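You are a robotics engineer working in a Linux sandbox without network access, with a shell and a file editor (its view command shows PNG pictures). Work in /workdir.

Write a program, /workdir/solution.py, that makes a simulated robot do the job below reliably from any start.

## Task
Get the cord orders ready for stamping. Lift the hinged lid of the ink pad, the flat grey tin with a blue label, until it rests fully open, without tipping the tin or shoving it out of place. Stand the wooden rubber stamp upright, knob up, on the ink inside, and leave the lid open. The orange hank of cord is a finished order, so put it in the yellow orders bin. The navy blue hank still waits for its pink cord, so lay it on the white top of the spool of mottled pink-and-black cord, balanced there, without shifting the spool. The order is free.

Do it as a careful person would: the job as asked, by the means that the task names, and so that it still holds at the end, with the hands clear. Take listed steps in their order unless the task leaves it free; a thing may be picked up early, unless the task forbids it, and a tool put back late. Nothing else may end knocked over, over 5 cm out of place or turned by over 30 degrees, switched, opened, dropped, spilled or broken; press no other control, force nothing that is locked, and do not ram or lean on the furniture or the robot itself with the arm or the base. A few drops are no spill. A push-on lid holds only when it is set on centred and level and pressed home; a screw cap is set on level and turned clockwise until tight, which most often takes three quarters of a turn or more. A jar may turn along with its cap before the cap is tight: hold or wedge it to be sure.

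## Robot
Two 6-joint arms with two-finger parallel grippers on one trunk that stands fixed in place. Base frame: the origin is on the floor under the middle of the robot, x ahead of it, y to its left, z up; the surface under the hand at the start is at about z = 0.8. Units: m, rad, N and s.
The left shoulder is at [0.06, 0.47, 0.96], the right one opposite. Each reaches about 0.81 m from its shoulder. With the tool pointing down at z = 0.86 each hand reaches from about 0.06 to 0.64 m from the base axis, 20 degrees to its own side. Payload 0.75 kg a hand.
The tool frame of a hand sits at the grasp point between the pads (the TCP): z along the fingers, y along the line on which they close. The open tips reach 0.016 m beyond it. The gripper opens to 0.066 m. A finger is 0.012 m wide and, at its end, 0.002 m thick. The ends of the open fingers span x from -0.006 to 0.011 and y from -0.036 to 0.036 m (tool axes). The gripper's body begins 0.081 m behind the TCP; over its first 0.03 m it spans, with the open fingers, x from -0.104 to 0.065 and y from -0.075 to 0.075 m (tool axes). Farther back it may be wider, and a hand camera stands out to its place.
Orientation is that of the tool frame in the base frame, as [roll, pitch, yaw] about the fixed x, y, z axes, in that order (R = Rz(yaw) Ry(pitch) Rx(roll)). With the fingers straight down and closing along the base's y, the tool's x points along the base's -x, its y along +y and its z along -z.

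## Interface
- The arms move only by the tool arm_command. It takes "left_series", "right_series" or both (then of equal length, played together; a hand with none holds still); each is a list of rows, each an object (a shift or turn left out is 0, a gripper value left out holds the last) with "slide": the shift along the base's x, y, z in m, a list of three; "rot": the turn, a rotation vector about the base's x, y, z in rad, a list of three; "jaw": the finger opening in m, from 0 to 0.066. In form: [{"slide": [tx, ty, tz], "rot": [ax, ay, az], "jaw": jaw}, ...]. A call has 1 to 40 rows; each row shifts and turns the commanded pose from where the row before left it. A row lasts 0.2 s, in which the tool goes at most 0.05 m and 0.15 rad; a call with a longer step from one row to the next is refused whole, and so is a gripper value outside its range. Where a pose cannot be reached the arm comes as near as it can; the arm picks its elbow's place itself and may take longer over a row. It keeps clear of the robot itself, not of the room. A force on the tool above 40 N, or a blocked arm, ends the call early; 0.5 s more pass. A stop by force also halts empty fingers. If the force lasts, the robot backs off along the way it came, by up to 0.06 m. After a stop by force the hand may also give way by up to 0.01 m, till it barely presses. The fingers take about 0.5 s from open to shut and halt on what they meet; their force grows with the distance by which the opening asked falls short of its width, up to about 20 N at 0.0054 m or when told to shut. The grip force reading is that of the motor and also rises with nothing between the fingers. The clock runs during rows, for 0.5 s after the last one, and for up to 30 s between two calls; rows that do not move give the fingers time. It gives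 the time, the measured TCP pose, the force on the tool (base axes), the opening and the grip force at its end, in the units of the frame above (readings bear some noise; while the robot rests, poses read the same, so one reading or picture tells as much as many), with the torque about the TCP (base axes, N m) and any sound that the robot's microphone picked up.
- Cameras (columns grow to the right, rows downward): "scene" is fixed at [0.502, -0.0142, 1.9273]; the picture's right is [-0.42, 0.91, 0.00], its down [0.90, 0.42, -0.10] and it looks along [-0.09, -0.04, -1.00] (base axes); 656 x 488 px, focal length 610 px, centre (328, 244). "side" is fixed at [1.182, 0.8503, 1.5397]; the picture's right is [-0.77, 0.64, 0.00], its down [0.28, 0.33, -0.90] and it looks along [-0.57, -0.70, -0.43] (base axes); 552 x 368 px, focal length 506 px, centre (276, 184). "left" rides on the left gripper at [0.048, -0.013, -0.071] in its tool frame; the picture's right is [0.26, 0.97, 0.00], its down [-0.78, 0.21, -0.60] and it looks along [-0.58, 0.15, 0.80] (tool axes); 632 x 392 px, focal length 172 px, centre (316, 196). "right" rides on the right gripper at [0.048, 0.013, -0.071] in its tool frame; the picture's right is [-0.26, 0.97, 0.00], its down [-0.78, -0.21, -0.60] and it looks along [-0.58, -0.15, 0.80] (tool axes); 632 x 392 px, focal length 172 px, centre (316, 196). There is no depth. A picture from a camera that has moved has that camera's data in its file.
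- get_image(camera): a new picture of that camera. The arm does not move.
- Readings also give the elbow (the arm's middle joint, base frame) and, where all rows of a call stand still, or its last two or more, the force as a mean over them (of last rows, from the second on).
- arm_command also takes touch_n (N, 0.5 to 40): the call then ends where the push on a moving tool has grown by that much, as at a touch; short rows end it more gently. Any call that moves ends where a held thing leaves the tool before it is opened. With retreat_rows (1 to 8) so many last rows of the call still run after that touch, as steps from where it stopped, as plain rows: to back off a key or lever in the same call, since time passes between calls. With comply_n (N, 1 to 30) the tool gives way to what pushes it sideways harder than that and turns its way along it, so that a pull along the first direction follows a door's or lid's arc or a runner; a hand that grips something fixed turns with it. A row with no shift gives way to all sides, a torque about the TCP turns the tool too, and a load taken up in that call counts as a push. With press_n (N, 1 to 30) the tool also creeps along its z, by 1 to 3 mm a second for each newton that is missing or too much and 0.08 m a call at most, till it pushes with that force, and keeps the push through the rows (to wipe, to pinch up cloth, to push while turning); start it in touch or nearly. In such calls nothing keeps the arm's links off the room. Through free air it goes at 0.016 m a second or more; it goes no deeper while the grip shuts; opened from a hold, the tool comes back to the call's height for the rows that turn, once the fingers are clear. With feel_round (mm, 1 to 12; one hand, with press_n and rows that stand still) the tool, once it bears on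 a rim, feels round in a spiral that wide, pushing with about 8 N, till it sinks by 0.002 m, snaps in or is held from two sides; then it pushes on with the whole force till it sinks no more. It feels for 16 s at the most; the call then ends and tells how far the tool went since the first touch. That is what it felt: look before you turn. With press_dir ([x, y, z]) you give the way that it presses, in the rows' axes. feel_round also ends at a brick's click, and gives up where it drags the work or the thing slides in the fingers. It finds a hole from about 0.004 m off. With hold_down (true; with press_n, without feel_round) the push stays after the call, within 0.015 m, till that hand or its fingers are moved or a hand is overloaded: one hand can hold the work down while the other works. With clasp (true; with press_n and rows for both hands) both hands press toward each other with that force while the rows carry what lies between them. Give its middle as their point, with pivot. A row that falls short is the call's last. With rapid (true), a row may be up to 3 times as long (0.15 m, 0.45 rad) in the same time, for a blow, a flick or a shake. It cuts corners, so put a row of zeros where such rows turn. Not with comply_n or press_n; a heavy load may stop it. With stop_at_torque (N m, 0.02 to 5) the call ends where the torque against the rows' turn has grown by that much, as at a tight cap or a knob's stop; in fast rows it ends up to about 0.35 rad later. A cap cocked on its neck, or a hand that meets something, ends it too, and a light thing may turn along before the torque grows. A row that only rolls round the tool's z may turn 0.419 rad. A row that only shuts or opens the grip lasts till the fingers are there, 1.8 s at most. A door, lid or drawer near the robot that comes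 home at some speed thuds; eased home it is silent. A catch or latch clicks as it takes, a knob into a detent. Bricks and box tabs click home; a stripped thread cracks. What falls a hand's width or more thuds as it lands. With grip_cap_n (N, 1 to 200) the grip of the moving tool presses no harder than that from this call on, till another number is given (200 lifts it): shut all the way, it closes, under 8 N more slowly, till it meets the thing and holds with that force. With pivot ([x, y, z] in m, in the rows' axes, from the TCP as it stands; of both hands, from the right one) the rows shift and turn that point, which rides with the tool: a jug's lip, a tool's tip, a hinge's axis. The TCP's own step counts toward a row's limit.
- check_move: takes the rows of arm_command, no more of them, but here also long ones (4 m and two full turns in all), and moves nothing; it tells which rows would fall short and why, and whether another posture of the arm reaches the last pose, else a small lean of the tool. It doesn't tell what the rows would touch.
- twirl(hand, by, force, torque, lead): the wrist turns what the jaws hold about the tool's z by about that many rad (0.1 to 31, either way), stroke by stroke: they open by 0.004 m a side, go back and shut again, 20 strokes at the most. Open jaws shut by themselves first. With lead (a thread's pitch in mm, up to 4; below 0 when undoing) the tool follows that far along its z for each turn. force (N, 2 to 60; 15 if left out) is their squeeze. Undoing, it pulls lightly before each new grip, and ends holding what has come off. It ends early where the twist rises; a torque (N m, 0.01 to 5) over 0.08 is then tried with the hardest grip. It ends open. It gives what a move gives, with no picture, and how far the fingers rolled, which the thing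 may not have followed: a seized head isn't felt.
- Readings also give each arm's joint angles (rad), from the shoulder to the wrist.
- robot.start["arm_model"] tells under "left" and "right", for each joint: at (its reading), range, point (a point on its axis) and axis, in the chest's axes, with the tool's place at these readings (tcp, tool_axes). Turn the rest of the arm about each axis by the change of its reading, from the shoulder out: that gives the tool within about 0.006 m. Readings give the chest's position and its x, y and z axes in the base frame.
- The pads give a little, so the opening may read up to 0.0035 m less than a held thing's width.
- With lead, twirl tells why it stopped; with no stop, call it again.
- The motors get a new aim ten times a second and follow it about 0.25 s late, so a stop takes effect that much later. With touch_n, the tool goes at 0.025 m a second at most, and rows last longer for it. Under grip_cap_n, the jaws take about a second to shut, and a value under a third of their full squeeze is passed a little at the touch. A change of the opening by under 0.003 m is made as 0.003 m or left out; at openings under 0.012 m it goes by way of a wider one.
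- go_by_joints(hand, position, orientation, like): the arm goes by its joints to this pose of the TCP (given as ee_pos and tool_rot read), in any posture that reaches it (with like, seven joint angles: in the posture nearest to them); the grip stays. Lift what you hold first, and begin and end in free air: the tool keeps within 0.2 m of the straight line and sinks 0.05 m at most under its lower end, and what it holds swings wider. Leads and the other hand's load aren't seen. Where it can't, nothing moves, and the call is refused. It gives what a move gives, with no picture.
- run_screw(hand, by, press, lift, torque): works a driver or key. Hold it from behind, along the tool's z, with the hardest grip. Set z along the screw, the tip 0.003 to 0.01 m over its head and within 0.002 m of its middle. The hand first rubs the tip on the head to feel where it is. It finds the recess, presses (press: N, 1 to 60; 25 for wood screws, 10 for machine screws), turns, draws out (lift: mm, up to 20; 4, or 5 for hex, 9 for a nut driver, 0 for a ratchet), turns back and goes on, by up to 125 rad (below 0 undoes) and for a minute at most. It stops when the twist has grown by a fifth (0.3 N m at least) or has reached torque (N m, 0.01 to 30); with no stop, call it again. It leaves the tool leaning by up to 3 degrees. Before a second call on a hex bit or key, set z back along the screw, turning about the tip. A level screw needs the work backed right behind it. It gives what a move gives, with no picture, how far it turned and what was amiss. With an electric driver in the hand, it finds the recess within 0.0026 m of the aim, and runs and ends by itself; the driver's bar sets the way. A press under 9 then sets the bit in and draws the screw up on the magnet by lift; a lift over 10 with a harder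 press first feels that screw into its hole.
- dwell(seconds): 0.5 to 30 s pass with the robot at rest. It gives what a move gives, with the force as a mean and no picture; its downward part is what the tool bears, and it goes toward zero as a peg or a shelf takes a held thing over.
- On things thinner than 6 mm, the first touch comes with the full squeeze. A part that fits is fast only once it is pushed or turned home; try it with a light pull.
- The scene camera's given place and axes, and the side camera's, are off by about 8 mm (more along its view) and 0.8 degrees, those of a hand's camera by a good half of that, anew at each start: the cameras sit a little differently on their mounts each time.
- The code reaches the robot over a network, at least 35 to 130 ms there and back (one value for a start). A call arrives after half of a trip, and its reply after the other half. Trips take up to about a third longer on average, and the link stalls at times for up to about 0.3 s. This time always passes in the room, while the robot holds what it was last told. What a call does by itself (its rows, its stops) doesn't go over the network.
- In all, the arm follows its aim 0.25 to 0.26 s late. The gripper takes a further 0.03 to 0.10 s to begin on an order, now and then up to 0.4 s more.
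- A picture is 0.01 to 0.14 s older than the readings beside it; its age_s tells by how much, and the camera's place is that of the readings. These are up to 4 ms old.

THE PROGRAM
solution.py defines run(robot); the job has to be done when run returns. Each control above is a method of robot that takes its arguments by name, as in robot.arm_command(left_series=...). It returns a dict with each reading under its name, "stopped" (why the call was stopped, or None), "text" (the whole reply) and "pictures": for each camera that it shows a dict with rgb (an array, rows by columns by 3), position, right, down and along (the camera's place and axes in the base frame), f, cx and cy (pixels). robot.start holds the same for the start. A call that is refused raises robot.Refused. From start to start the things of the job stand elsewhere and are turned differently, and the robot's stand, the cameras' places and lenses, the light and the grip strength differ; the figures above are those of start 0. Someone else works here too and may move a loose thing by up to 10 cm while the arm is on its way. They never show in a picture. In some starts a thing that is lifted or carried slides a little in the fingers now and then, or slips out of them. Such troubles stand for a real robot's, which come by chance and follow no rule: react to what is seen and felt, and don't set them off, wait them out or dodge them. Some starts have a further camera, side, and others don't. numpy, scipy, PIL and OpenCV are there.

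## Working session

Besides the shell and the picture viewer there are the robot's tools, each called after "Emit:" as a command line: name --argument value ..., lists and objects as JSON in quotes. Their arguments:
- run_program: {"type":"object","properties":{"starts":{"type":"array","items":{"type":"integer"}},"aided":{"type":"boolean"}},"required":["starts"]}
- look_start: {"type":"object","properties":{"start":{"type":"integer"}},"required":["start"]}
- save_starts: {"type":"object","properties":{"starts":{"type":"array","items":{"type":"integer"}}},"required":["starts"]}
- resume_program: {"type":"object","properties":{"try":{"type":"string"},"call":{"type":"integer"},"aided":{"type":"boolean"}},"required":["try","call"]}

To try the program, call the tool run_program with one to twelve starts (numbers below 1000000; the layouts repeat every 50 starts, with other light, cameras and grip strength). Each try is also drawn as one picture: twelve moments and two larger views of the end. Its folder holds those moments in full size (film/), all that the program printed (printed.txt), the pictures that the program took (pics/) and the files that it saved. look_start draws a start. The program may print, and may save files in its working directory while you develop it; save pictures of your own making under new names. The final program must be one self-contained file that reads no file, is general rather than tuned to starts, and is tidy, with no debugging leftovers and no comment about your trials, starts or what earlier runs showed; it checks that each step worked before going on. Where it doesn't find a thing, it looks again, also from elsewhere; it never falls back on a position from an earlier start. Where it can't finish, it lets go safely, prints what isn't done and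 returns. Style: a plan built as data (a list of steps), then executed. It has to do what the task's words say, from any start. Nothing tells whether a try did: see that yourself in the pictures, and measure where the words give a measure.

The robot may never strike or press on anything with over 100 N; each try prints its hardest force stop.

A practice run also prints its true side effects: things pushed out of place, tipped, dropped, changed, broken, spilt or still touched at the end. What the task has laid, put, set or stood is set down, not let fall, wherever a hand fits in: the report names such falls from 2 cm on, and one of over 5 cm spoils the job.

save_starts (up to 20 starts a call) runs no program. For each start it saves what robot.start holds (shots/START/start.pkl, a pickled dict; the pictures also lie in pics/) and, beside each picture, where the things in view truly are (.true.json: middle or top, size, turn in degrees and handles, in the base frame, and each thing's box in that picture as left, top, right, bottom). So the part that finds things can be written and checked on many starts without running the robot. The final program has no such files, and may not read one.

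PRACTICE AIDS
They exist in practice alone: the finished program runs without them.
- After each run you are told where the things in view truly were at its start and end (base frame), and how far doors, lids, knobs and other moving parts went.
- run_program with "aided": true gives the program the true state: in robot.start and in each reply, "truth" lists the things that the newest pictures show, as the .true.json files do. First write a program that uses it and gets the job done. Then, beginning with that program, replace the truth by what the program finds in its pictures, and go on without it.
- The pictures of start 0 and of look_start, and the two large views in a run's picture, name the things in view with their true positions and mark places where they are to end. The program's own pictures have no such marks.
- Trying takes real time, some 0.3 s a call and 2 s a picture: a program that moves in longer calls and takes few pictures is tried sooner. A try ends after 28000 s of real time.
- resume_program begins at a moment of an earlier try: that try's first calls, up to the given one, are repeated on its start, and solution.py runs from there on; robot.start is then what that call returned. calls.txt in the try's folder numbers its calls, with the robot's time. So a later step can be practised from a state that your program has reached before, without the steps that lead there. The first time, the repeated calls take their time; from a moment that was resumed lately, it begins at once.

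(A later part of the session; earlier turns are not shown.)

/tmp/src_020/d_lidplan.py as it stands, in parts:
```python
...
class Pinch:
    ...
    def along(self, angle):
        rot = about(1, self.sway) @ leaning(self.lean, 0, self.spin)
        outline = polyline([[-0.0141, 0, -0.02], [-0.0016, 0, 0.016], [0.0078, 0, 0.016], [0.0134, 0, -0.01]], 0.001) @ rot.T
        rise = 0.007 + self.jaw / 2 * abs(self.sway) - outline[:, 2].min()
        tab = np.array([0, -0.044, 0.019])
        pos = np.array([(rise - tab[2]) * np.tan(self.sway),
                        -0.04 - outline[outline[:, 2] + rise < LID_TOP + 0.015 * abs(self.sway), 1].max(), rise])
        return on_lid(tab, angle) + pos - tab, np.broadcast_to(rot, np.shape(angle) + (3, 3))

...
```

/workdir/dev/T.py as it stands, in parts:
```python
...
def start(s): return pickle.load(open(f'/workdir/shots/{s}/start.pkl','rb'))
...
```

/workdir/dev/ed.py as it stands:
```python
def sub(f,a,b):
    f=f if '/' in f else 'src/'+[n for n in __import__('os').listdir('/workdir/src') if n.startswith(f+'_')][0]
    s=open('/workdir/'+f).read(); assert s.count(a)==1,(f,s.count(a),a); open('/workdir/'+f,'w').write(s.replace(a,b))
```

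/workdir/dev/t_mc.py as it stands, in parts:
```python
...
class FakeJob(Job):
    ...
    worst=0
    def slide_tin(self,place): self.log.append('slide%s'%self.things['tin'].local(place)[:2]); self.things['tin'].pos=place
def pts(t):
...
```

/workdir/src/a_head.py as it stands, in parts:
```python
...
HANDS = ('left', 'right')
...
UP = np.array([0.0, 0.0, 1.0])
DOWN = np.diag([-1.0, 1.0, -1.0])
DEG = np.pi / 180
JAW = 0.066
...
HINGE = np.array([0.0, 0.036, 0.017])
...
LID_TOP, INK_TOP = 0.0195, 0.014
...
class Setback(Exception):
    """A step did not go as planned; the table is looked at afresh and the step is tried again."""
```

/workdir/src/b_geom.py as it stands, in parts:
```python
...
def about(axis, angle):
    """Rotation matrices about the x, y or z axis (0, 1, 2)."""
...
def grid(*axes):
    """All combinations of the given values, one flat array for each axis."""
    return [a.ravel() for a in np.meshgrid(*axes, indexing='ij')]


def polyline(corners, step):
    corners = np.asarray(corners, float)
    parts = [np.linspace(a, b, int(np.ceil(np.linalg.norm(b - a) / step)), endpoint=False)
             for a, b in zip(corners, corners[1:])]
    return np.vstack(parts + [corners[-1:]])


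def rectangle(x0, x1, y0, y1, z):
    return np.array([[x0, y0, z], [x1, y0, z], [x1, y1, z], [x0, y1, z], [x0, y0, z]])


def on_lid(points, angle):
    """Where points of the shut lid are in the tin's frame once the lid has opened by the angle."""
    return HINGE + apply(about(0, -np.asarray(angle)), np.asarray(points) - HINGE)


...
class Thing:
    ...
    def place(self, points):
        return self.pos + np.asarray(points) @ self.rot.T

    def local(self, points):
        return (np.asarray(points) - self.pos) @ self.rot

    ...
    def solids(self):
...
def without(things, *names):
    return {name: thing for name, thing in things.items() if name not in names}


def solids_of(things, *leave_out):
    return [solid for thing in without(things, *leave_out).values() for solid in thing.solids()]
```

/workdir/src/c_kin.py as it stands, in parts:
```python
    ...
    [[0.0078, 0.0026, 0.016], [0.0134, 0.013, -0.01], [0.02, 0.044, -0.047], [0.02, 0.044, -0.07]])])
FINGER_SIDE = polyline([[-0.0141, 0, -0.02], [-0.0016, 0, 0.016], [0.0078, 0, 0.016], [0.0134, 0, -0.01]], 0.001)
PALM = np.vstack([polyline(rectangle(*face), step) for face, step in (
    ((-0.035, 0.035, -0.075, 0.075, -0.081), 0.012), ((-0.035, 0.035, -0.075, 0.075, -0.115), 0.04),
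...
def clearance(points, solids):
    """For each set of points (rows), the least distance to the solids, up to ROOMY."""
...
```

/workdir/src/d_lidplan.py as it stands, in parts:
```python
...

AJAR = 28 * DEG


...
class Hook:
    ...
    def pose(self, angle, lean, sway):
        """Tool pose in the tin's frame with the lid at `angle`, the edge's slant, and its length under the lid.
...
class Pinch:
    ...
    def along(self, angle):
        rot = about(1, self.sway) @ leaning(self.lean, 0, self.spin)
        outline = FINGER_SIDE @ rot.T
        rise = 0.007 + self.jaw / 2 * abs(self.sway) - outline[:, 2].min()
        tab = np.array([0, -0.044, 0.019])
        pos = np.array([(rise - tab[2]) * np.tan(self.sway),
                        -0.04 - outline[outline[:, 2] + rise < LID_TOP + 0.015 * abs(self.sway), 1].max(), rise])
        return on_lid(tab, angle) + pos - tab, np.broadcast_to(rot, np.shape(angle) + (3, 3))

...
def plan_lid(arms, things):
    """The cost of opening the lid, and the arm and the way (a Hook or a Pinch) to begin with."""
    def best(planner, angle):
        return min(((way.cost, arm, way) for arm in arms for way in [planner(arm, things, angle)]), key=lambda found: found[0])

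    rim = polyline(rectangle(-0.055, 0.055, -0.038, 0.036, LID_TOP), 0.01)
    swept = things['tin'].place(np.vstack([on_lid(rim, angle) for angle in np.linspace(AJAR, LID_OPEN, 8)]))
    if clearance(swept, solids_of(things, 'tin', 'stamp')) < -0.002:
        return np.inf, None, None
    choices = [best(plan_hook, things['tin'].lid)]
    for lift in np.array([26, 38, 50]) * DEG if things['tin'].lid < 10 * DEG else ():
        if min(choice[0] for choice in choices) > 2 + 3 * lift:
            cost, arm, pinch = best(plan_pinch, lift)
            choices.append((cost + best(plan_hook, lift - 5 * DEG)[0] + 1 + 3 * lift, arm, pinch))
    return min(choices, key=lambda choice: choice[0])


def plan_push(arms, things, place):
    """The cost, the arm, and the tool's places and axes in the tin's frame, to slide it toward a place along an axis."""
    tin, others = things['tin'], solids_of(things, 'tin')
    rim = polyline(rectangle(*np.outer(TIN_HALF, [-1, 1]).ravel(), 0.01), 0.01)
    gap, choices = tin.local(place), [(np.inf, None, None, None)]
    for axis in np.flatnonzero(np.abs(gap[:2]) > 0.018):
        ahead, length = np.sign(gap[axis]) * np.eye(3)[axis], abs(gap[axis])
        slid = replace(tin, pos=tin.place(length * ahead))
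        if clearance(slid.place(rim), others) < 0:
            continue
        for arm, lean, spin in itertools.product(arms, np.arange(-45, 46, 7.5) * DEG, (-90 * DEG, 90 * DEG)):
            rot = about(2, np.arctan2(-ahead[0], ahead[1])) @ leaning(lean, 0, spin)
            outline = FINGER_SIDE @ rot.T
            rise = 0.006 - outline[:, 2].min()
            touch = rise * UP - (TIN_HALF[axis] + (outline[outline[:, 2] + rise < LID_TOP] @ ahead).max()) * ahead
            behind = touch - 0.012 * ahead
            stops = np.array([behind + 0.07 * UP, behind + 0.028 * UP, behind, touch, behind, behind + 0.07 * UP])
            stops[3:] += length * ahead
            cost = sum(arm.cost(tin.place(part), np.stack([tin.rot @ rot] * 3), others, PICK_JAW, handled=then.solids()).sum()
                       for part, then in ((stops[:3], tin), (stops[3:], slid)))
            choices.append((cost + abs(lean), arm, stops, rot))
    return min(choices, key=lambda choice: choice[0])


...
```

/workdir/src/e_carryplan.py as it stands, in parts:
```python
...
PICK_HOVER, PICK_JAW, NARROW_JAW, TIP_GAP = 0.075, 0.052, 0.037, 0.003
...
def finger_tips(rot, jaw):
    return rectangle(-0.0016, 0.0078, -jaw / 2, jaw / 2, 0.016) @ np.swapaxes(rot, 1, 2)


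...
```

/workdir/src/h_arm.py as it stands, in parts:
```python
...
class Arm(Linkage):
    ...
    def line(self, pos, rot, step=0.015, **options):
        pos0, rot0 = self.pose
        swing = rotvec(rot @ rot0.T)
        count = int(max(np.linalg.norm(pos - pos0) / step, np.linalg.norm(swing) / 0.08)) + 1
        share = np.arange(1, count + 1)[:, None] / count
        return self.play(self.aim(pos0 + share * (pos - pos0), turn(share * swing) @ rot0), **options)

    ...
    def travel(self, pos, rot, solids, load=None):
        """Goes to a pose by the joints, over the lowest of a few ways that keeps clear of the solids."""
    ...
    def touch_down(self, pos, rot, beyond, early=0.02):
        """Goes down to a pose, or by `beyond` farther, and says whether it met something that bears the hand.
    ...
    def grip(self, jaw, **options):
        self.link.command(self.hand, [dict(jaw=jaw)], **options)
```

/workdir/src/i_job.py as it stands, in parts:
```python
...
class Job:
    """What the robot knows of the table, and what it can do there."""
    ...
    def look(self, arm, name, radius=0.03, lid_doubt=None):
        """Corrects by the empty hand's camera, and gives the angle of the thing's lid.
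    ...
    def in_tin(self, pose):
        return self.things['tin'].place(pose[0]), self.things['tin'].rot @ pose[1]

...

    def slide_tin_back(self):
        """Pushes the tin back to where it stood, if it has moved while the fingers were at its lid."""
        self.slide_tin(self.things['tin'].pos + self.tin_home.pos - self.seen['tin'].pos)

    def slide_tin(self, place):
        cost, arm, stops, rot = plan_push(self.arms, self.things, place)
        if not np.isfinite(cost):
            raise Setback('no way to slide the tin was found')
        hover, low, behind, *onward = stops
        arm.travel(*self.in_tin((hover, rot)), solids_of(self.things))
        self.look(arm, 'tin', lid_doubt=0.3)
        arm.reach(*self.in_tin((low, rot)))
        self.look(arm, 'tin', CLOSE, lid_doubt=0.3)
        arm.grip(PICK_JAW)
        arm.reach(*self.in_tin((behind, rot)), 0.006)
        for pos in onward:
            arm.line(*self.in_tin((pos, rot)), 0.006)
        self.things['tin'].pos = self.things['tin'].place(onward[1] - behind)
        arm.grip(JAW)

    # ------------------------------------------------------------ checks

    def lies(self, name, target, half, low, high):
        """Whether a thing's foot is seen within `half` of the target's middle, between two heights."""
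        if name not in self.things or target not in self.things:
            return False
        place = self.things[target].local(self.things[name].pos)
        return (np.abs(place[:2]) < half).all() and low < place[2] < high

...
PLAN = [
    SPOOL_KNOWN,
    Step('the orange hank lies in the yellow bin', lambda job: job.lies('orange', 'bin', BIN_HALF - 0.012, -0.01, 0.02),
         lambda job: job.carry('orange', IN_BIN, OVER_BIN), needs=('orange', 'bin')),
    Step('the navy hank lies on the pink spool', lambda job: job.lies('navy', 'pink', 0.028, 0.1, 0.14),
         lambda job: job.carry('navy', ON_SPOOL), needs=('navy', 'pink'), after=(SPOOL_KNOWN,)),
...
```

```bash
cd /workdir; export OMP_NUM_THREADS=1 OPENBLAS_NUM_THREADS=1; cp -r src /tmp/src_push; python3 - <<'E'
import sys; sys.path.insert(0,'dev')
from ed import sub
s=open('src/d_lidplan.py').read()
s=s[:s.index('def plan_push')]+'''def plan_drag(arms, things, shift):
    """The cost, the arm and the tool's pose in the tin's frame to draw it along with both fingertips on its lid."""
    tin, others = things['tin'], solids_of(things, 'tin')
    moved = replace(tin, pos=tin.pos + shift)
    if tin.lid > 60 * DEG or clearance(moved.place(TIN_RIM), others) < 0:
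        return np.inf, None, None
    spin, tilt, y = grid(np.arange(0, 360, 15) * DEG, np.arange(-45, 46, 15) * DEG, [0, 0.012, -0.012])
    rot = about(2, spin) @ about(1, tilt) @ DOWN
    tips = finger_tips(rot, NARROW_JAW)
    pos = np.stack([-tips[..., 0].mean(1), y - tips[..., 1].mean(1), LID_TOP - tips[..., 2].min(1)], 1)
    choices = []
    for arm in arms:
        cost = np.abs(tilt) + 50 * np.abs(y) + sum(
            arm.cost(then.place(pos + height * UP), tin.rot @ rot, others, NARROW_JAW, handled=then.solids())
            for then in (tin, moved) for height in (0, DRAG_HOVER))
        choices.append((cost.min(), arm, (pos[cost.argmin()], rot[cost.argmin()])))
    return min(choices, key=lambda choice: choice[0])


def plan_room(arms, things):
    """For a tin too close to something to be opened: the least shift, well under 5 cm, after which it can be."""
    tin = things['tin']
    for length in (0.022, 0.036):
        choices = [(np.inf, None)]
        for shift in length * about(2, tin.yaw + np.arange(8) * np.pi / 4)[..., 0]:
            cost = plan_drag(arms, things, shift)[0]
            if np.isfinite(cost):
                later = {**without(things, 'stamp'), 'tin': replace(tin, pos=tin.pos + shift, lid=0.0)}
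                choices.append((cost + plan_lid(arms, later)[0], shift))
        cost, shift = min(choices, key=lambda choice: choice[0])
        if np.isfinite(cost):
            return shift
    raise Setback('no way to open the lid was found')


'''
open('src/d_lidplan.py','w').write(s)
sub('d','''AJAR = 28 * DEG
''','''AJAR, DRAG_HOVER = 28 * DEG, 0.07
TIN_RIM = polyline(rectangle(-0.055, 0.055, -0.038, 0.036, HINGE[2]), 0.01)
''')
sub('d','''    rim = polyline(rectangle(-0.055, 0.055, -0.038, 0.036, LID_TOP), 0.01)
    swept = things['tin'].place(np.vstack([on_lid(rim, angle)''','''    swept = things['tin'].place(np.vstack([on_lid(TIN_RIM, angle)''')
s=open('src/i_job.py').read()
a=s.index('    def slide_tin_back'); b=s.index('    # ------------------------------------------------------------ checks')
s=s[:a]+'''    def slide_tin_back(self):
        """Draws the tin back to where it stood, if it has moved while the fingers were at its lid."""
        self.slide_tin(self.tin_home.pos - self.seen['tin'].pos)

    def slide_tin(self, shift):
        cost, arm, (pos, rot) = plan_drag(self.arms, self.things, shift)
        if not np.isfinite(cost):
            raise Setback('no way to slide the tin was found')
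        arm.travel(*self.in_tin((pos + DRAG_HOVER * UP, rot)), solids_of(self.things))
        self.look(arm, 'tin', lid_doubt=0.3)
        arm.grip(NARROW_JAW)
        pos, rot = self.in_tin((pos, rot))
        arm.line(pos + 0.012 * UP, rot, 0.005)
        arm.touch_down(pos, rot, 0.012)
        arm.line(arm.pose[0] + shift, rot, 0.005, press_n=3, press_dir=[0, 0, -1])
        self.things['tin'] = replace(self.things['tin'], pos=self.things['tin'].pos + shift, lid=0.0)
        arm.line(arm.pose[0] + DRAG_HOVER * UP, rot, 0.008)
        arm.grip(JAW)

'''+s[b:]
open('src/i_job.py','w').write(s)
sub('d','return np.inf, None, None\n    spin','return np.inf, None, (None, None)\n    spin')
sub('c','''FINGER_SIDE = polyline([[-0.0141, 0, -0.02], [-0.0016, 0, 0.016], [0.0078, 0, 0.016], [0.0134, 0, -0.01]], 0.001)
''','')
sub('d','''FINGER_SIDE @ rot.T''','''polyline([[-0.0141, 0, -0.02], [-0.0016, 0, 0.016], [0.0078, 0, 0.016], [0.0134, 0, -0.01]], 0.001) @ rot.T''')
sub('dev/t_mc.py',"def slide_tin(self,place): self.log.append('slide%s'%self.things['tin'].local(place)[:2]); self.things['tin'].pos=place","def slide_tin(self,d): self.log.append('slide%s %.1f'%(d[:2],plan_drag(self.arms,self.things,d)[0])); self.things['tin'].pos=self.things['tin'].pos+d")
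E
time python3 dev/t_mc.py 6,tin,0 10,tin,1 10,tin,2 26,tin,2 30,tin,0 32,tin,0
cat > dev/x_res.py <<'E'


_init=Job.__init__
def init(self,robot):
    for h in HANDS:
        robot.start['pictures'][h]=robot.get_image(camera=h)['pictures'][h]
    _init(self,robot); self.tin_home=Thing('tin',np.array([.413,.069,.8]))
Job.__init__=init
PLAN[:]=PLAN[4:5]
E
sh dev/build.sh dev/x_log.py dev/x_res.py
```

```text
 6,tin,0 [0.486 0.045] gap11 [tin yaw 76 spool at [ 0.005 -0.108]] slide[-0.021  0.005] 0.5 lid P7.9 l0.5/0.0 z0.814 7s
 10,tin,1 [0.499 0.142] gap8 l~0.0/0.0 z0.800 [tin yaw 105 spool at [-0.105 -0.076]] slide[-0.021 -0.006] 0.5 lid H4.9 l0.1/0.0 z0.814 24s
 10,tin,2 [0.495 0.05 ] gap8 [tin yaw 105 spool at [-0.017 -0.104]] slide[-0.021 -0.006] 0.5 lid P8.0 l0.2/0.0 z0.814 7s
 26,tin,2 [ 0.509 -0.099] gap10 [tin yaw 5 spool at [0.115 0.026]] slide[-0.017  0.014] 0.4 lid P5.8 l1.9/3.0 z0.814 11s
FAIL 30,tin,0 [ 0.508 -0.067] gap4 [tin yaw -81 spool at [0.011 0.092]] no way to open the lid was found 0s
 32,tin,0 [ 0.503 -0.07 ] gap21 [tin yaw 179 spool at [-0.062 -0.146]] slide[0.    0.022] 1.0 lid P11.1 l1.0/0.4 z0.814 5s
tin 5 of 6
real	0m31.680s
user	0m56.478s
sys	0m1.059s
```

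Emit:
resume_program --try "020_start22" --call 103

```text
start 22: the program ran to its end; ended at 232 s after 17 calls; force stops 0; side effects: none; picture: runs/031_start22/film.png
truly, at the start (base frame, m): ink pad's lid middle [0.413, 0.053, 0.818], turned to -0.0 degrees (shut 0.0, open 130.0); rubber stamp middle [0.292, 0.19, 0.839], turned -55.0 degrees; ink pad middle [0.413, 0.058, 0.808], turned -2.0 degrees; orange hank of cord middle [0.279, -0.05, 0.815], turned -35.0 degrees; order bin middle [0.528, -0.202, 0.862], turned -89.0 degrees; navy blue hank of cord middle [0.312, 0.384, 0.815], turned -135.0 degrees; pink camouflage cord spool middle [0.568, 0.061, 0.859], turned 14.0 degrees; white cord spool middle [0.597, 0.266, 0.856], turned -90.0 degrees; pink camouflage cord end middle [0.577, 0.116, 0.804]
truly, at the end (base frame, m): ink pad's lid middle [0.417, 0.057, 0.818], turned to -0.0 degrees (shut 0.0, open 130.0); rubber stamp middle [0.292, 0.19, 0.839], turned -55.0 degrees; ink pad middle [0.417, 0.062, 0.808], turned 4.0 degrees; orange hank of cord middle [0.523, -0.206, 0.819], turned 2.0 degrees; order bin middle [0.53, -0.201, 0.863], turned -89.0 degrees; navy blue hank of cord middle [0.571, 0.061, 0.93], turned -50.0 degrees; pink camouflage cord spool middle [0.569, 0.06, 0.859], turned 14.0 degrees; scale's gram and metre key middle [0.563, -0.441, 0.838], slid to -0.0 (shut 0.0, open 0.004); scale's ZERO key middle [0.563, -0.413, 0.838], slid to -0.0 (shut 0.0, open 0.004); scale's ON key middle [0.563, -0.385, 0.838], slid to -0.0 (shut 0.0, open 0.004)
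truly, parts that move: ink pad's lid turns from 0 (shut) to 130 (open) degrees: -0 at the start, -0 to 21.2 on the way, -0 at the end; scale's gram and metre key slides from 0 (shut) to 4 (open) mm: -0 at the start, -0 to -0 on the way, -0 at the end; scale's ZERO key slides from 0 (shut) to 4 (open) mm: -0 at the start, -0 to -0 on the way, -0 at the end; scale's ON key slides from 0 (shut) to 4 (open) mm: -0 at the start, -0 to -0 on the way, -0 at the end
All done.
```

```bash
cd /workdir; ls; ls dev src; wc -l src/*.py; cat dev/build.sh; cat dev/x_log.py
```

```text
__pycache__
dev
pics
runs
set
shots
solution.py
src
start0
dev:
T.py
arm0.py
base0.py
build.sh
calib.py
crop.py
ed.py
finger.py
kin0.py
lib0.py
lib1.py
lib2.py
lib3.py
mkset.py
mont.py
n.sh
p_plays.py
plot.py
shots.py
sum.py
t_carry.py
t_col.py
t_fric.py
t_handlid.py
t_hank.py
t_held.py
t_lid.py
t_lidread.py
t_lie.py
t_look.py
t_map.py
t_mc.py
t_models.py
t_pink.py
t_plan.py
t_push.py
t_res.py
t_set.py
t_survey.py
t_swing.py
tab.py
tinfit.py
v1.py
v_hank.py
v_held.py
v_look.py
v_swing.py
vis0.py
vis1.py
x_aided.py
x_aided1.py
x_drop.py
x_fric.py
x_lid.py
x_log.py
x_over.py
x_res.py

src:
a_head.py
b_geom.py
c_kin.py
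d_lidplan.py
e_carryplan.py
f_vision.py
g_survey.py
h_arm.py
i_job.py
   42 src/a_head.py
  129 src/b_geom.py
  122 src/c_kin.py
  197 src/d_lidplan.py
  201 src/e_carryplan.py
  243 src/f_vision.py
  171 src/g_survey.py
  159 src/h_arm.py
  444 src/i_job.py
 1708 total
#!/bin/sh
cd /workdir; cat src/[a-z]_*.py "$@" > solution.py; python3 -m py_compile solution.py


import pickle,time,traceback
np.set_printoptions(precision=3,suppress=True,linewidth=170)
LOG=[]; SHOTS=[]; TRUE={}
def note(*a): LOG.append(' '.join(str(x) for x in a)); open('notes.txt','w').write('\n'.join(LOG)+'\n')
TN={'ink pad':'tin','rubber stamp':'stamp','orange hank of cord':'orange','navy blue hank of cord':'navy','order bin':'bin','pink camouflage cord spool':'pink'}
def take_truth(o):
    T=o.get('truth') or []
    for t in (T['things'] if isinstance(T,dict) else T): TRUE[t['name']]=t
def picture(self,camera):
    o=self.robot.get_image(camera=camera); take_truth(o); return o['pictures'][camera]
Link.picture=picture
_cmd=Link.command
def command(self,hand,rows,**k):
    s=_cmd(self,hand,rows,**k); r=self.reading
    if s or rows[0].get('jaw',1)<.06 or r.get('sound'): note('   cmd',hand,round(rows[0].get('jaw',-1),3),k or '','->',(s or '')[:70],'pos',r[hand+'_ee_pos'],'w',r[hand+'_grip_width'],'F',r[hand+'_contact_force'],r.get('sound') or '')
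    FORCES.append((r[hand+'_joint angles'][3],float(np.linalg.norm(r[hand+'_contact_force']))))
    return s
FORCES=[]
Link.command=command
def keep(tag,view,arm=None,**k):
    SHOTS.append(dict(tag=tag,rgb=view.rgb.astype(np.uint8),pos=view.pos,rot=view.rot,focal=view.focal,centre=view.centre,free=view.free>0,true=dict(TRUE),tool=arm and arm.forward(arm.q),hand=arm and arm.hand,mount=arm and arm.mount,width=arm and arm.width,**k))
_settle=Fit.settle
def settle(self,*a):
    global LAST
    LAST=_settle(self,*a); return LAST
Fit.settle=settle
_locate=Job.locate
def locate(self,arm,name,view,radius,doubt=None):
    held=self.held and self.held.plan
    keep(name,view,arm,load=held and held.load,grasp=held and (held.grasp.pos,held.grasp.rot),held=self.held and self.held.name,thing=dict(vars(self.things[name])),rise=arm.rise,twist=arm.twist,radius=radius)
    try: return _locate(self,arm,name,view,radius,doubt)
    finally: x,q,n=LAST; note('  look#%d'%(len(SHOTS)-1),arm.hand[0],name,np.round(x[:3]*1e3).astype(int),np.round(x[3:]/DEG).astype(int),'q%.2f n%d w%.4f'%(q,n,arm.width))
Job.locate=locate
_hold=Job.check_hold
def check_hold(self,name,plan):
    v=plan.arm.view(); keep('held',v,plan.arm,held=name,grasp=(plan.grasp.pos,plan.grasp.rot),rise=plan.arm.rise,twist=plan.arm.twist)
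    note('  held#%d w%.4f'%(len(SHOTS)-1,plan.arm.width)); _hold(self,name,plan)
Job.check_hold=check_hold
PLAYS=[]
_play=Arm.play
def play(self,path,**k):
    q0,lead0=self.q,self.lead; lead,mark=lead0,q0
    for q in path:
        moving=np.abs(q-mark)>0.0015; lead,mark=np.where(moving,np.sign(q-mark)*self.friction(q),lead),np.where(moving,q,mark)
    try: r=_play(self,path,**k)
    except Setback: r=True; raise
    finally: PLAYS.append(dict(hand=self.hand,q0=q0,lead0=lead0,path=np.array(path),lead=lead,q1=self.q,stopped=r,opts=k,width=self.width,F=self.link.reading[self.hand+'_contact_force'],line=len(LOG)))
    return r
Arm.play=play
_pink=pinkness
def pinkness(v,s): p=_pink(v,s); note('  pinkness %.2f'%p); SHOTS[-1].update(cam=(v.pos,v.rot),spool=s.pos); return p
_ft=find_things
def find_things(view,*a): keep('scene',view); return _ft(view,*a)
_survey=Job.survey
def survey(self):
    _survey(self); o=''
    for n,k in TN.items():
        t=self.things.get(k); u=TRUE.get(n)
        if t is None: o+=' %s?'%k
        elif u: o+=' %s(%d,%d,%d)%+d%+d'%(k[:2],*np.round(np.array(u['centre'])*1e3),*np.round((t.pos[:2]-u['centre'][:2])*1e3))+('T%d'%u['tilt'] if u.get('tilt',0)>3 else '')
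        else: o+=' %s(%d,%d,%d)'%(k[:2],*np.round(t.pos*1e3))
    note('survey#%d t%d'%(len(SHOTS)-1,self.link.reading['time_s'])+o,'lid %.0f/%s'%(self.things['tin'].lid/DEG if 'tin' in self.things else -1,TRUE.get("ink pad's lid",{}).get('now')),'S%d'%len(self.spools))
Job.survey=survey
def attempt(action,*a):
    try: action(*a)
    except Setback as s:
        note('SETBACK',s); print('Setback:',s); return False
    return True
for _s in PLAN:
    def _act(job,f=_s.act,aim=_s.aim): note('==',aim); f(job)
    _s.act=_act
_run=run
def run(robot):
    try: _run(robot)
    except BaseException: note('CRASH',traceback.format_exc()); raise
    finally: pickle.dump(SHOTS,open('shots.pkl','wb')); pickle.dump(PLAYS,open('plays.pkl','wb'))
def stage(self,arm,way,angle):
    if angle>LID_OPEN:
        keep('swing',arm.view(),arm,thing=dict(vars(self.things['tin'])),rise=arm.rise,twist=arm.twist,angle=angle); note('   end of swing lid',TRUE.get("ink pad's lid",{}).get('now'),'tilt',TRUE.get('ink pad',{}).get('tilt'))
Job.stage=stage
```

```bash
cd /workdir; cat src/i_job.py
```

```text
# ---------------------------------------------------------------- the job

LOOKOUTS = [np.array([x, y, TABLE]) for x, y in ((0.58, 0.05), (0.56, -0.2), (0.54, 0.28), (0.34, -0.12), (0.34, 0.2))]
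CLOSE = 0.016  # how far off a thing may be at a second look


@dataclass
class Held:
    """A thing in a hand: how it is carried, and the tool's pose and correction with which it was taken."""
    name: str
    plan: Carry
    home: Poses
    correction: tuple


class Job:
    """What the robot knows of the table, and what it can do there."""

    def __init__(self, robot):
        self.link = Link(robot)
        self.arms = [Arm(self.link, hand) for hand in HANDS]
        self.spools = {}    # remembered, since a hank may hide one; placed as by the scene camera
        self.in_scene = set()  # the spools that the scene camera has shown: those are forgotten once they are gone
        self.new_names = (f'spool {n}' for n in itertools.count(1))
        self.seen = {}      # all things, as the scene camera places them
        self.things = {}    # all things, as the arms' readings place them
        self.fixes = {}     # by name: a thing's place by the scene camera, and the offset that a hand's camera found
        self.headings = {}  # by name: a thing's heading, once a hand's camera has confirmed it
        self.glimpsed = {}  # things hidden from the scene camera that a hand's camera found
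        self.held = None
        self.tin_home = None  # where the tin stood, by the scene camera, from a touch until it is seen to be there still
        self.open_from = LID_OPEN - 3 * DEG  # the least reading of the lid by the scene camera that counts as open

    # ------------------------------------------------------------ looking

    def park(self):
        for arm in self.arms:
            if not arm.parked:
                arm.travel(arm.berth, DOWN, solids_of(self.things))
            if len(arm.mounts) < 2:
                arm.grip(JAW)
                arm.mounts.append(hand_camera_mount(self.link.picture(arm.hand), arm.hand))

    def name_spool(self, spool):
        """The name of the known spool at this place, or a new name."""
        known = (name for name, other in self.spools.items() if near(spool, other, 0.06))
        return next(itertools.chain(known, self.new_names))

    def survey(self):
        """Finds the things with the scene camera, and corrects them by the fixes on things that haven't moved."""
        view = View(self.link.picture('scene'))
        like = likenesses(view)
        spools = {self.name_spool(spool): spool for spool in find_spools(view, like)}
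        self.spools.update(spools)
        found = find_things(view, like, self.spools.values(), self.headings.get('tin'))
        for name in self.in_scene - set(spools):
            if name in self.spools and not any(near(self.spools[name], thing, 0.07) for thing in found.values()):
                del self.spools[name]
        self.in_scene |= set(spools)
        self.seen = {**found, **self.spools}
        self.fixes = {name: (pos, offset) for name, (pos, offset) in self.fixes.items()
                      if name in self.seen and np.linalg.norm(self.seen[name].pos - pos) < 0.006}
        offset = np.median([offset for _, offset in self.fixes.values()] or [np.zeros(3)], 0)
        self.glimpsed = {name: thing for name, thing in self.glimpsed.items() if name not in self.seen}
        self.things = {**copy.deepcopy(self.glimpsed),
                       **{name: replace(thing, pos=thing.pos + offset) for name, thing in self.seen.items()}}
        if self.tin_home and 'tin' in found and near(found['tin'], self.tin_home, 0.03):
            self.tin_home = None
        for arm in self.arms:
            arm.correct()

    def peer(self, spot, slant):
        """Brings the nearer hand's camera to look down on a spot of the table, with the hand at a slant."""
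        arm = min(self.arms, key=lambda arm: np.linalg.norm(spot - arm.shoulder))
        ahead = unit((spot - arm.shoulder) * [1, 1, 0])
        rot = about(2, np.arctan2(ahead[1], ahead[0])) @ about(1, -slant) @ DOWN
        arm.travel(spot - (0.02 + 0.125 * slant) * ahead + 0.24 * UP, rot, solids_of(self.things))
        return arm

    def search(self, names):
        """Looks with the hands' cameras for things that the scene camera doesn't show, first where they were meant to go."""
        missing = set(names) - set(self.things)
        for spot in [on_table(self.things[name].pos) for name in names if name not in missing][-1:] + LOOKOUTS:
            view = self.peer(spot, 0).view()
            found = find_things(view, likenesses(view), self.spools.values(), self.headings.get('tin'))
            self.glimpsed.update({name: found[name] for name in missing & set(found)})
            missing -= set(found)
            if not missing:
                return
            self.park()
        raise Setback('not found: ' + ', '.join(missing))

    def locate(self, arm, name, view, radius, lid_doubt=None):
        """Fits a thing to a hand's view. Corrects the arm's height and lean, and all places, by it."""
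        thing = self.things[name]
        fit = Fit(view, MODELS.get(name, spool_model), thing, arm.forward(arm.q)[0])
        state = np.r_[0, 0, arm.rise, arm.twist, thing.lid]
        spread = np.array([0.6 * radius, 0.6 * radius, 0.007, 0.045, 0.045, 0.06, lid_doubt or (0.08 if thing.lid else 0.005)])
        state, match, length = fit.settle(state, np.r_[np.zeros(6), thing.lid], spread, radius)
        if match < 0.45 or length < 60 or np.abs(state[3:6]).max() > 14 * DEG or abs(state[2]) > 0.025:
            raise Setback(f'the {name} is not where it was seen')
        arm.correct(state[2], state[3:6], under_way=True)
        for other in self.things.values():
            other.pos = other.pos - [state[0], state[1], 0]
        return state

    def look(self, arm, name, radius=0.03, lid_doubt=None):
        """Corrects by the empty hand's camera, and gives the angle of the thing's lid.

        A large shift may mean that the thing was moved: that takes a new survey.
        """
        self.glimpsed.pop(name, None)
        state = self.locate(arm, name, arm.view(), radius, lid_doubt)
        moved = np.hypot(*state[:2]) > 0.022 and name in self.seen and name not in self.fixes
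        self.headings[name] = self.things[name].yaw
        if name in self.seen:
            self.fixes[name] = self.seen[name].pos, (self.things[name].pos - self.seen[name].pos) * [1, 1, 0]
        if moved:
            raise Setback(f'the {name} may have been moved')
        return state[6]

    def pick_out_spool(self):
        """Looks at the spools within reach from the side, and names the one with pink-and-black cord."""
        scores, offsets, lookouts = {}, {}, list(LOOKOUTS[:3])
        while max(scores.values(), default=0) < 0.5:
            names = sorted((name for name in self.spools if name not in scores), key=lambda name: self.spools[name].pos[0])
            if not names and not lookouts:
                break
            arm = self.peer(self.things[names[0]].pos if names else lookouts.pop(0), 32 * DEG)
            view, offset = arm.view(), np.zeros(3)
            if names:
                scores[names[0]] = 0
                try:
                    self.locate(arm, names[0], view, 0.045)
                except Setback:
                    self.spools.pop(names[0])
                else:
                    view.pos, view.rot = arm.camera()
                    offset = offsets[names[0]] = self.things[names[0]].pos - self.spools[names[0]].pos
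                    scores[names[0]] = pinkness(view, self.things[names[0]])
            for spool in find_spools(view, likenesses(view)):
                spool.pos = spool.pos - offset
                self.spools.setdefault(self.name_spool(spool), spool)
            self.things = {**{name: replace(spool, pos=spool.pos + offset) for name, spool in self.spools.items()}, **self.things}
            self.park()
        name = max(scores, key=scores.get, default=None)
        if not name or scores[name] < 0.15:
            raise Setback('no spool of pink-and-black cord was found')
        self.spools['pink'] = self.spools.pop(name)
        self.in_scene.discard('pink')
        self.fixes['pink'] = self.spools['pink'].pos, offsets[name]

    # ------------------------------------------------------------ taking and putting

    def carry(self, name, *goals):
        """Takes a thing to the first of the goals that can be reached, if need be by way of a free spot of the table."""
        for goal in goals:
            plan = best_carry(self.arms, self.things, name, goal)
            if not plan.arm or plan.grasp.cost > 8:
                relay = plan_relay(self.arms, self.things, name, goal, self.things)
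                plan = relay if relay.cost + 3 < plan.cost else plan
            if plan.arm:
                break
        self.move(name, plan)

    def move(self, name, plan):
        if not plan.arm:
            raise Setback(f'no way to carry the {name} was found')
        self.put(name, self.take(name, plan))

    def grasp_pose(self, name, plan):
        return self.things[name].place(plan.grasp.pos), self.things[name].rot @ plan.grasp.rot

    def take(self, name, plan):
        arm = plan.arm
        for may_turn in (True, False):
            pos, rot = self.grasp_pose(name, plan)
            arm.travel(over(pos, rot, PICK_HOVER), rot, solids_of(self.things))
            self.look(arm, name)
            better = plan_carry(arm, self.things, name, plan.goal, plan.jaw, like=rot)
            if not better.arm:
                raise Setback(f'the {name} is out of reach after all')
            alike = np.linalg.norm(rotvec(self.grasp_pose(name, better)[1] @ rot.T)) < 0.3
            plan = better if alike or may_turn else plan
            if alike:
                break
        pos, rot = self.grasp_pose(name, plan)
        arm.reach(pos + 0.035 * UP, rot)
        self.look(arm, name, CLOSE)
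        arm.grip(plan.jaw)
        pos, rot = self.grasp_pose(name, plan)
        arm.reach(pos + 0.028 * UP, rot, 0.006)
        if self.things[name].kind == 'hank':
            arm.line(pos + 0.012 * UP, rot, 0.006)
            if arm.touch_down(pos - TIP_GAP * UP, rot, beyond=0.012, early=0.012):
                arm.rise += pos[2] - TIP_GAP - arm.pose[0][2]
        arm.reach(pos, rot, 0.006, 0.0015)
        arm.grip(0)
        if not 0.014 < arm.width < 0.036:
            raise Setback(f'the fingers did not close on the {name}')
        self.held = Held(name, plan, Poses(pos, rot, 0), (arm.rise, arm.twist))
        self.check_hold(name, plan)
        arm.line(pos + 0.04 * UP, rot, 0.01)
        return plan

    def put(self, name, plan):
        arm, goal, put = plan.arm, plan.goal, plan.put
        if goal.target:
            aside = goal.aside * arm.sign * unit(put.rot[:, 1] * [-1, -1, 0])
            arm.travel(over(put.pos, put.rot, goal.hover) + aside, put.rot, solids_of(self.things, name), plan.load)
            self.check_hold(name, plan)
            self.locate(arm, goal.target, arm.view(plan.load), goal.doubt)
            put, _ = plan_put(arm, self.things, name, plan.grasp, goal, like=put.rot)
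            if not np.isfinite(put.cost):
                raise Setback(f'no way to put the {name} down was found')
        hover = over(put.pos, put.rot, goal.hover)
        arm.travel(hover, put.rot, solids_of(self.things, name), plan.load)
        self.check_hold(name, plan)
        arm.reach(put.pos + 0.5 * goal.hover * UP, arm.within_reach(put.pos + 0.5 * goal.hover * UP, put.rot), 0.012)
        arm.line(put.pos + 0.018 * UP, put.rot, 0.008)
        arm.touch_down(put.pos, put.rot, goal.press)
        arm.grip(max(goal.jaw, arm.width + 0.01))
        self.held = None
        rot = put.rot @ plan.grasp.rot.T
        self.things[name] = Thing(self.things[name].kind, put.pos - rot @ plan.grasp.pos, np.arctan2(rot[1, 0], rot[0, 0]))
        arm.line(put.pos + 0.5 * goal.hover * UP, put.rot, 0.008)
        arm.line(hover + 0.02 * UP, put.rot)
        arm.grip(JAW)

    def check_hold(self, name, plan):
        if plan.arm.width < 0.01:
            raise Setback(f'the {name} has slipped from the fingers')

    def recover(self):
        """After a setback: sets down what is held where it came from, opens the hands and lifts them clear."""
        for arm in self.arms:
            if not arm.parked:
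                arm.setbacks.append(arm.q)
        held = self.held
        if held and held.plan.arm.width > 0.01:
            held.plan.arm.back_off()
            held.plan.arm.correct(*held.correction)
            self.put(held.name, replace(held.plan, goal=Goal(None, None), put=held.home))
        self.held = None
        for arm in self.arms:
            if arm.width < JAW - 0.004:
                arm.grip(min(arm.width + 0.014, JAW), grip_cap_n=200)
            arm.back_off()
            arm.grip(JAW)

    # ------------------------------------------------------------ the lid

    def in_tin(self, pose):
        return self.things['tin'].place(pose[0]), self.things['tin'].rot @ pose[1]

    def move_stamp_aside(self):
        later = {**self.things, 'tin': replace(self.things['tin'], lid=LID_OPEN)}
        self.move('stamp', plan_relay(self.arms, self.things, 'stamp', ON_INK, later))

    def open_lid(self):
        """Plans for the lid's angle as the scene camera read it, and again if the hand's camera reads another."""
        tin = self.things['tin']
        for _ in range(3):
            cost, arm, way = plan_lid(self.arms, self.things)
            if not np.isfinite(cost):
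                self.make_room()
                return
            arm.travel(*self.in_tin(way.hover()), solids_of(self.things))
            angle = self.look(arm, 'tin', lid_doubt=0.3)
            planned, tin.lid = tin.lid, angle if angle > SHUT else 0.0
            if tin.lid > LID_OPEN - 5 * DEG:
                self.open_from = min(self.open_from, self.seen.get('tin', tin).lid - 5 * DEG)
                return
            if abs(tin.lid - planned) < 8 * DEG:
                (self.swing_lid if isinstance(way, Hook) else self.raise_lid)(arm, way)
                return
        raise Setback("the lid's angle could not be read")

    def make_room(self):
        if np.isfinite(plan_lid(self.arms, without(self.things, 'stamp'))[0]):
            self.move_stamp_aside()
        else:
            self.slide_tin(plan_room(self.arms, self.things))

    def follow_arc(self, arm, way, start, end, stride):
        """Takes the lid along its arc in short moves, each of which makes up for the last one's error."""
        stops = np.linspace(start, end, int((end - start) / stride) + 2)
        for low, high in zip(stops, stops[1:]):
            arm.play(arm.aim(*self.in_tin(way.along(np.arange(high, low + 0.1 * DEG, -2.5 * DEG)[::-1]))))
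            self.stage(arm, way, high)

    def stage(self, arm, way, angle):
        pass

    def swing_lid(self, arm, hook):
        hook = route_hook(arm, self.things, Hook(self.things['tin'].lid, hook.spin))
        if not np.isfinite(hook.cost):
            raise Setback('the lid is out of reach after all')
        hover, near, beside = hook.entry(hook.leans[0], hook.sways[0])
        arm.line(*self.in_tin(hover))
        arm.reach(*self.in_tin(near))
        self.look(arm, 'tin', CLOSE)
        arm.reach(*self.in_tin(near), 0.006)
        arm.reach(*self.in_tin(beside), 0.006, 0.0012)
        if self.look(arm, 'tin', CLOSE) < hook.start - 9 * DEG:
            raise Setback('the lid has sunk')
        self.tin_home = self.tin_home or self.seen.get('tin')
        arm.reach(*self.in_tin(hook.along(hook.start)), 0.003, 0.0012)
        if not hook.start:
            self.follow_arc(arm, hook, 0, AJAR - 0.1 * DEG, 15 * DEG)
            self.things['tin'].lid = AJAR
            arm.line(*self.in_tin(hook.along(AJAR - 8 * DEG)), 0.004)
            hook = replace(hook, start=AJAR - 8 * DEG)
            arm.reach(*self.in_tin(hook.along(hook.start)), 0.004)
            if self.look(arm, 'tin', CLOSE) < AJAR / 2:
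                raise Setback('the finger has missed the tab')
            self.stage(arm, hook, hook.start)
        self.follow_arc(arm, hook, hook.start, LID_OPEN + 3 * DEG, 24 * DEG)
        self.things['tin'].lid = LID_OPEN
        self.open_from -= 5 * DEG
        for pose in hook.exit(hook.leans[-1], hook.sways[-1]):
            arm.line(*self.in_tin(pose), 0.008)

    def raise_lid(self, arm, pinch):
        pos, rot = pinch.along(0.0)
        arm.line(*self.in_tin(pinch.hover()))
        arm.reach(*self.in_tin((pos + [0, -0.002, 0.028], rot)))
        self.look(arm, 'tin', CLOSE)
        arm.grip(pinch.jaw)
        arm.reach(*self.in_tin((pos + [0, -0.004, 0.02], rot)), 0.006)
        arm.reach(*self.in_tin((pos + [0, -0.003, 0], rot)), 0.005, 0.0012)
        self.look(arm, 'tin', CLOSE)
        self.tin_home = self.tin_home or self.seen.get('tin')
        arm.reach(*self.in_tin((pos, rot)), 0.003, 0.001)
        arm.grip(0, grip_cap_n=4)
        if not 0.024 < arm.width < 0.034:
            raise Setback('the fingers did not close on the tab')
        self.follow_arc(arm, pinch, 0, pinch.lift, 7 * DEG)
        arm.grip(pinch.jaw, grip_cap_n=200)
        self.things['tin'].lid = pinch.lift
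        pos, rot = self.in_tin(pinch.along(pinch.lift))
        arm.line(pos + 0.06 * UP, rot, 0.01)
        arm.grip(JAW)

    def slide_tin_back(self):
        """Draws the tin back to where it stood, if it has moved while the fingers were at its lid."""
        self.slide_tin(self.tin_home.pos - self.seen['tin'].pos)

    def slide_tin(self, shift):
        cost, arm, (pos, rot) = plan_drag(self.arms, self.things, shift)
        if not np.isfinite(cost):
            raise Setback('no way to slide the tin was found')
        arm.travel(*self.in_tin((pos + DRAG_HOVER * UP, rot)), solids_of(self.things))
        self.look(arm, 'tin', lid_doubt=0.3)
        arm.grip(NARROW_JAW)
        pos, rot = self.in_tin((pos, rot))
        arm.line(pos + 0.012 * UP, rot, 0.005)
        arm.touch_down(pos, rot, 0.012)
        arm.line(arm.pose[0] + shift, rot, 0.005, press_n=3, press_dir=[0, 0, -1])
        self.things['tin'] = replace(self.things['tin'], pos=self.things['tin'].pos + shift, lid=0.0)
        arm.line(arm.pose[0] + DRAG_HOVER * UP, rot, 0.008)
        arm.grip(JAW)

    # ------------------------------------------------------------ checks

    def lies(self, name, target, half, low, high):
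        """Whether a thing's foot is seen within `half` of the target's middle, between two heights."""
        if name not in self.things or target not in self.things:
            return False
        place = self.things[target].local(self.things[name].pos)
        return (np.abs(place[:2]) < half).all() and low < place[2] < high

    def lid_is_open(self):
        """A glint on the lid's rim can take degrees off the reading, so each push to its stop lowers the bar a little."""
        return 'tin' in self.things and self.things['tin'].lid > self.open_from - 6 * DEG * self.stamp_on_ink()

    def stamp_on_ink(self):
        if not self.lies('stamp', 'tin', INK_HALF, 0.005, 0.02) or self.things['stamp'].fall != UPRIGHT:
            return False
        block = self.things['tin'].local(self.things['stamp'].place(shape_points('stamp')))
        return (np.abs(block - PAD_MIDDLE)[:, :2] < INK_HALF).all()

    def stamp_clears_lid(self):
        if self.lid_is_open() or 'stamp' not in self.things or 'tin' not in self.things:
            return True
        sweep = self.things['tin'].block(0, 0.022, 0.055, 0.07, 0.1)
        return sweep.distance(self.things['stamp'].place(shape_points('stamp'))).min() > 0.02


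# ---------------------------------------------------------------- the plan

@dataclass(eq=False)
class Step:
    aim: str
    done: callable
    act: callable
    needs: tuple = ()
    after: tuple = ()
    tries: int = 6


SPOOL_KNOWN = Step('the spool of pink-and-black cord is picked out', lambda job: 'pink' in job.spools, Job.pick_out_spool, tries=3)
LID_IS_OPEN = Step("the ink pad's lid rests fully open", Job.lid_is_open, Job.open_lid, needs=('tin',), tries=8)
PLAN = [
    SPOOL_KNOWN,
    Step('the orange hank lies in the yellow bin', lambda job: job.lies('orange', 'bin', BIN_HALF - 0.012, -0.01, 0.02),
         lambda job: job.carry('orange', IN_BIN, OVER_BIN), needs=('orange', 'bin')),
    Step('the navy hank lies on the pink spool', lambda job: job.lies('navy', 'pink', 0.028, 0.1, 0.14),
         lambda job: job.carry('navy', ON_SPOOL), needs=('navy', 'pink'), after=(SPOOL_KNOWN,)),
    Step('the stamp stands clear of the lid', Job.stamp_clears_lid, Job.move_stamp_aside, tries=4),
    Step('the ink pad is in its place', lambda job: not job.tin_home, Job.slide_tin_back, needs=('tin',), tries=4),
    LID_IS_OPEN,
    Step('the stamp stands on the ink', Job.stamp_on_ink,
         lambda job: job.carry('stamp', ON_INK), needs=('stamp', 'tin'), after=(LID_IS_OPEN,)),
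]


def attempt(action, *arguments):
    """Runs an action and says whether it went through."""
    try:
        action(*arguments)
    except (Setback, ValueError, ArithmeticError, LookupError, cv2.error) as setback:
        print('Setback:', setback)
        return False
    return True


def run(robot):
    job, tried = Job(robot), dict.fromkeys(PLAN, 0)
    while True:
        attempt(job.park) or attempt(job.park)
        attempt(job.survey) or attempt(job.survey)
        undone = [step for step in PLAN if not step.done(job)]
        ready = [step for step in undone if tried[step] < step.tries and not set(step.after) & set(undone)]
        if not ready:
            break
        step = ready[0]
        tried[step] += 1
        if not (attempt(step.act, job) if set(step.needs) <= set(job.things) else attempt(job.search, step.needs)):
            attempt(job.recover) or attempt(job.recover)
    for step in undone:
        print('Not done:', step.aim)
    if not undone:
        print('All done.')
```

```bash
cd /workdir; sh dev/build.sh dev/x_log.py; wc -l solution.py; cat dev/n.sh; cat dev/sum.py; cat dev/x_drop.py
```

```text
1790 solution.py
#!/bin/sh
# short notes
sed -e 's/The move stopped[^ ]*//; s/{.touch_n.: 3.5} -> .* pos/TOUCH pos/; s/  -> / /; s/   cmd/  /; s/left/L/; s/right/R/' -e 's/, /,/g' /workdir/runs/$1/notes.txt | cut -c1-${2:-170}
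import sys,glob,re
for d in sorted(glob.glob('/workdir/runs/'+sys.argv[1])):
    L=open(d+'/notes.txt').read().split('\n'); S=[l for l in L if l.startswith('survey')]
    print(d.split('/')[-1],S[-1][7:].split()[1],*[l.strip()[12:] for l in L if 'end of swing' in l],'|',*[l[8:110]+';' for l in L if l.startswith(('SETBACK','CRASH'))])


# fault injection: let each named thing go once, after lifting and tilting it
DROP={'stamp':1}
_take=Job.take
def take(self,name,plan):
    plan=_take(self,name,plan); arm=plan.arm
    if DROP.get(name) and plan.goal.target:
        DROP[name]-=1; pos,rot=arm.pose; rng=np.random.default_rng(int(abs(pos[1])*1e5))
        for _ in range(30):
            a=self.things[name].yaw+rng.integers(2)*np.pi+rng.normal()*.2; r=turn(np.array([np.cos(a),np.sin(a),0])*1.0)@rot
            if np.isfinite(arm.cost(pos[None],r[None],solids_of(self.things,name),.04)[0]): break
        arm.line(pos-.02*UP,r); arm.grip(.05); arm.line(pos+.04*UP,rot); arm.grip(0); note('DROPPED',name)
    return plan
Job.take=take
_sv=Job.survey
def survey(self):
    _sv(self); s=self.things.get('stamp'); t=TRUE.get('rubber stamp',{})
    note('   stamp',s and (s.fall[0],round(s.fall[1]/DEG),round(s.yaw/DEG),s.pos),'true',t.get('tilt'),t.get('yaw'),t.get('centre'))
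Job.survey=survey
del PLAN[:3]
```

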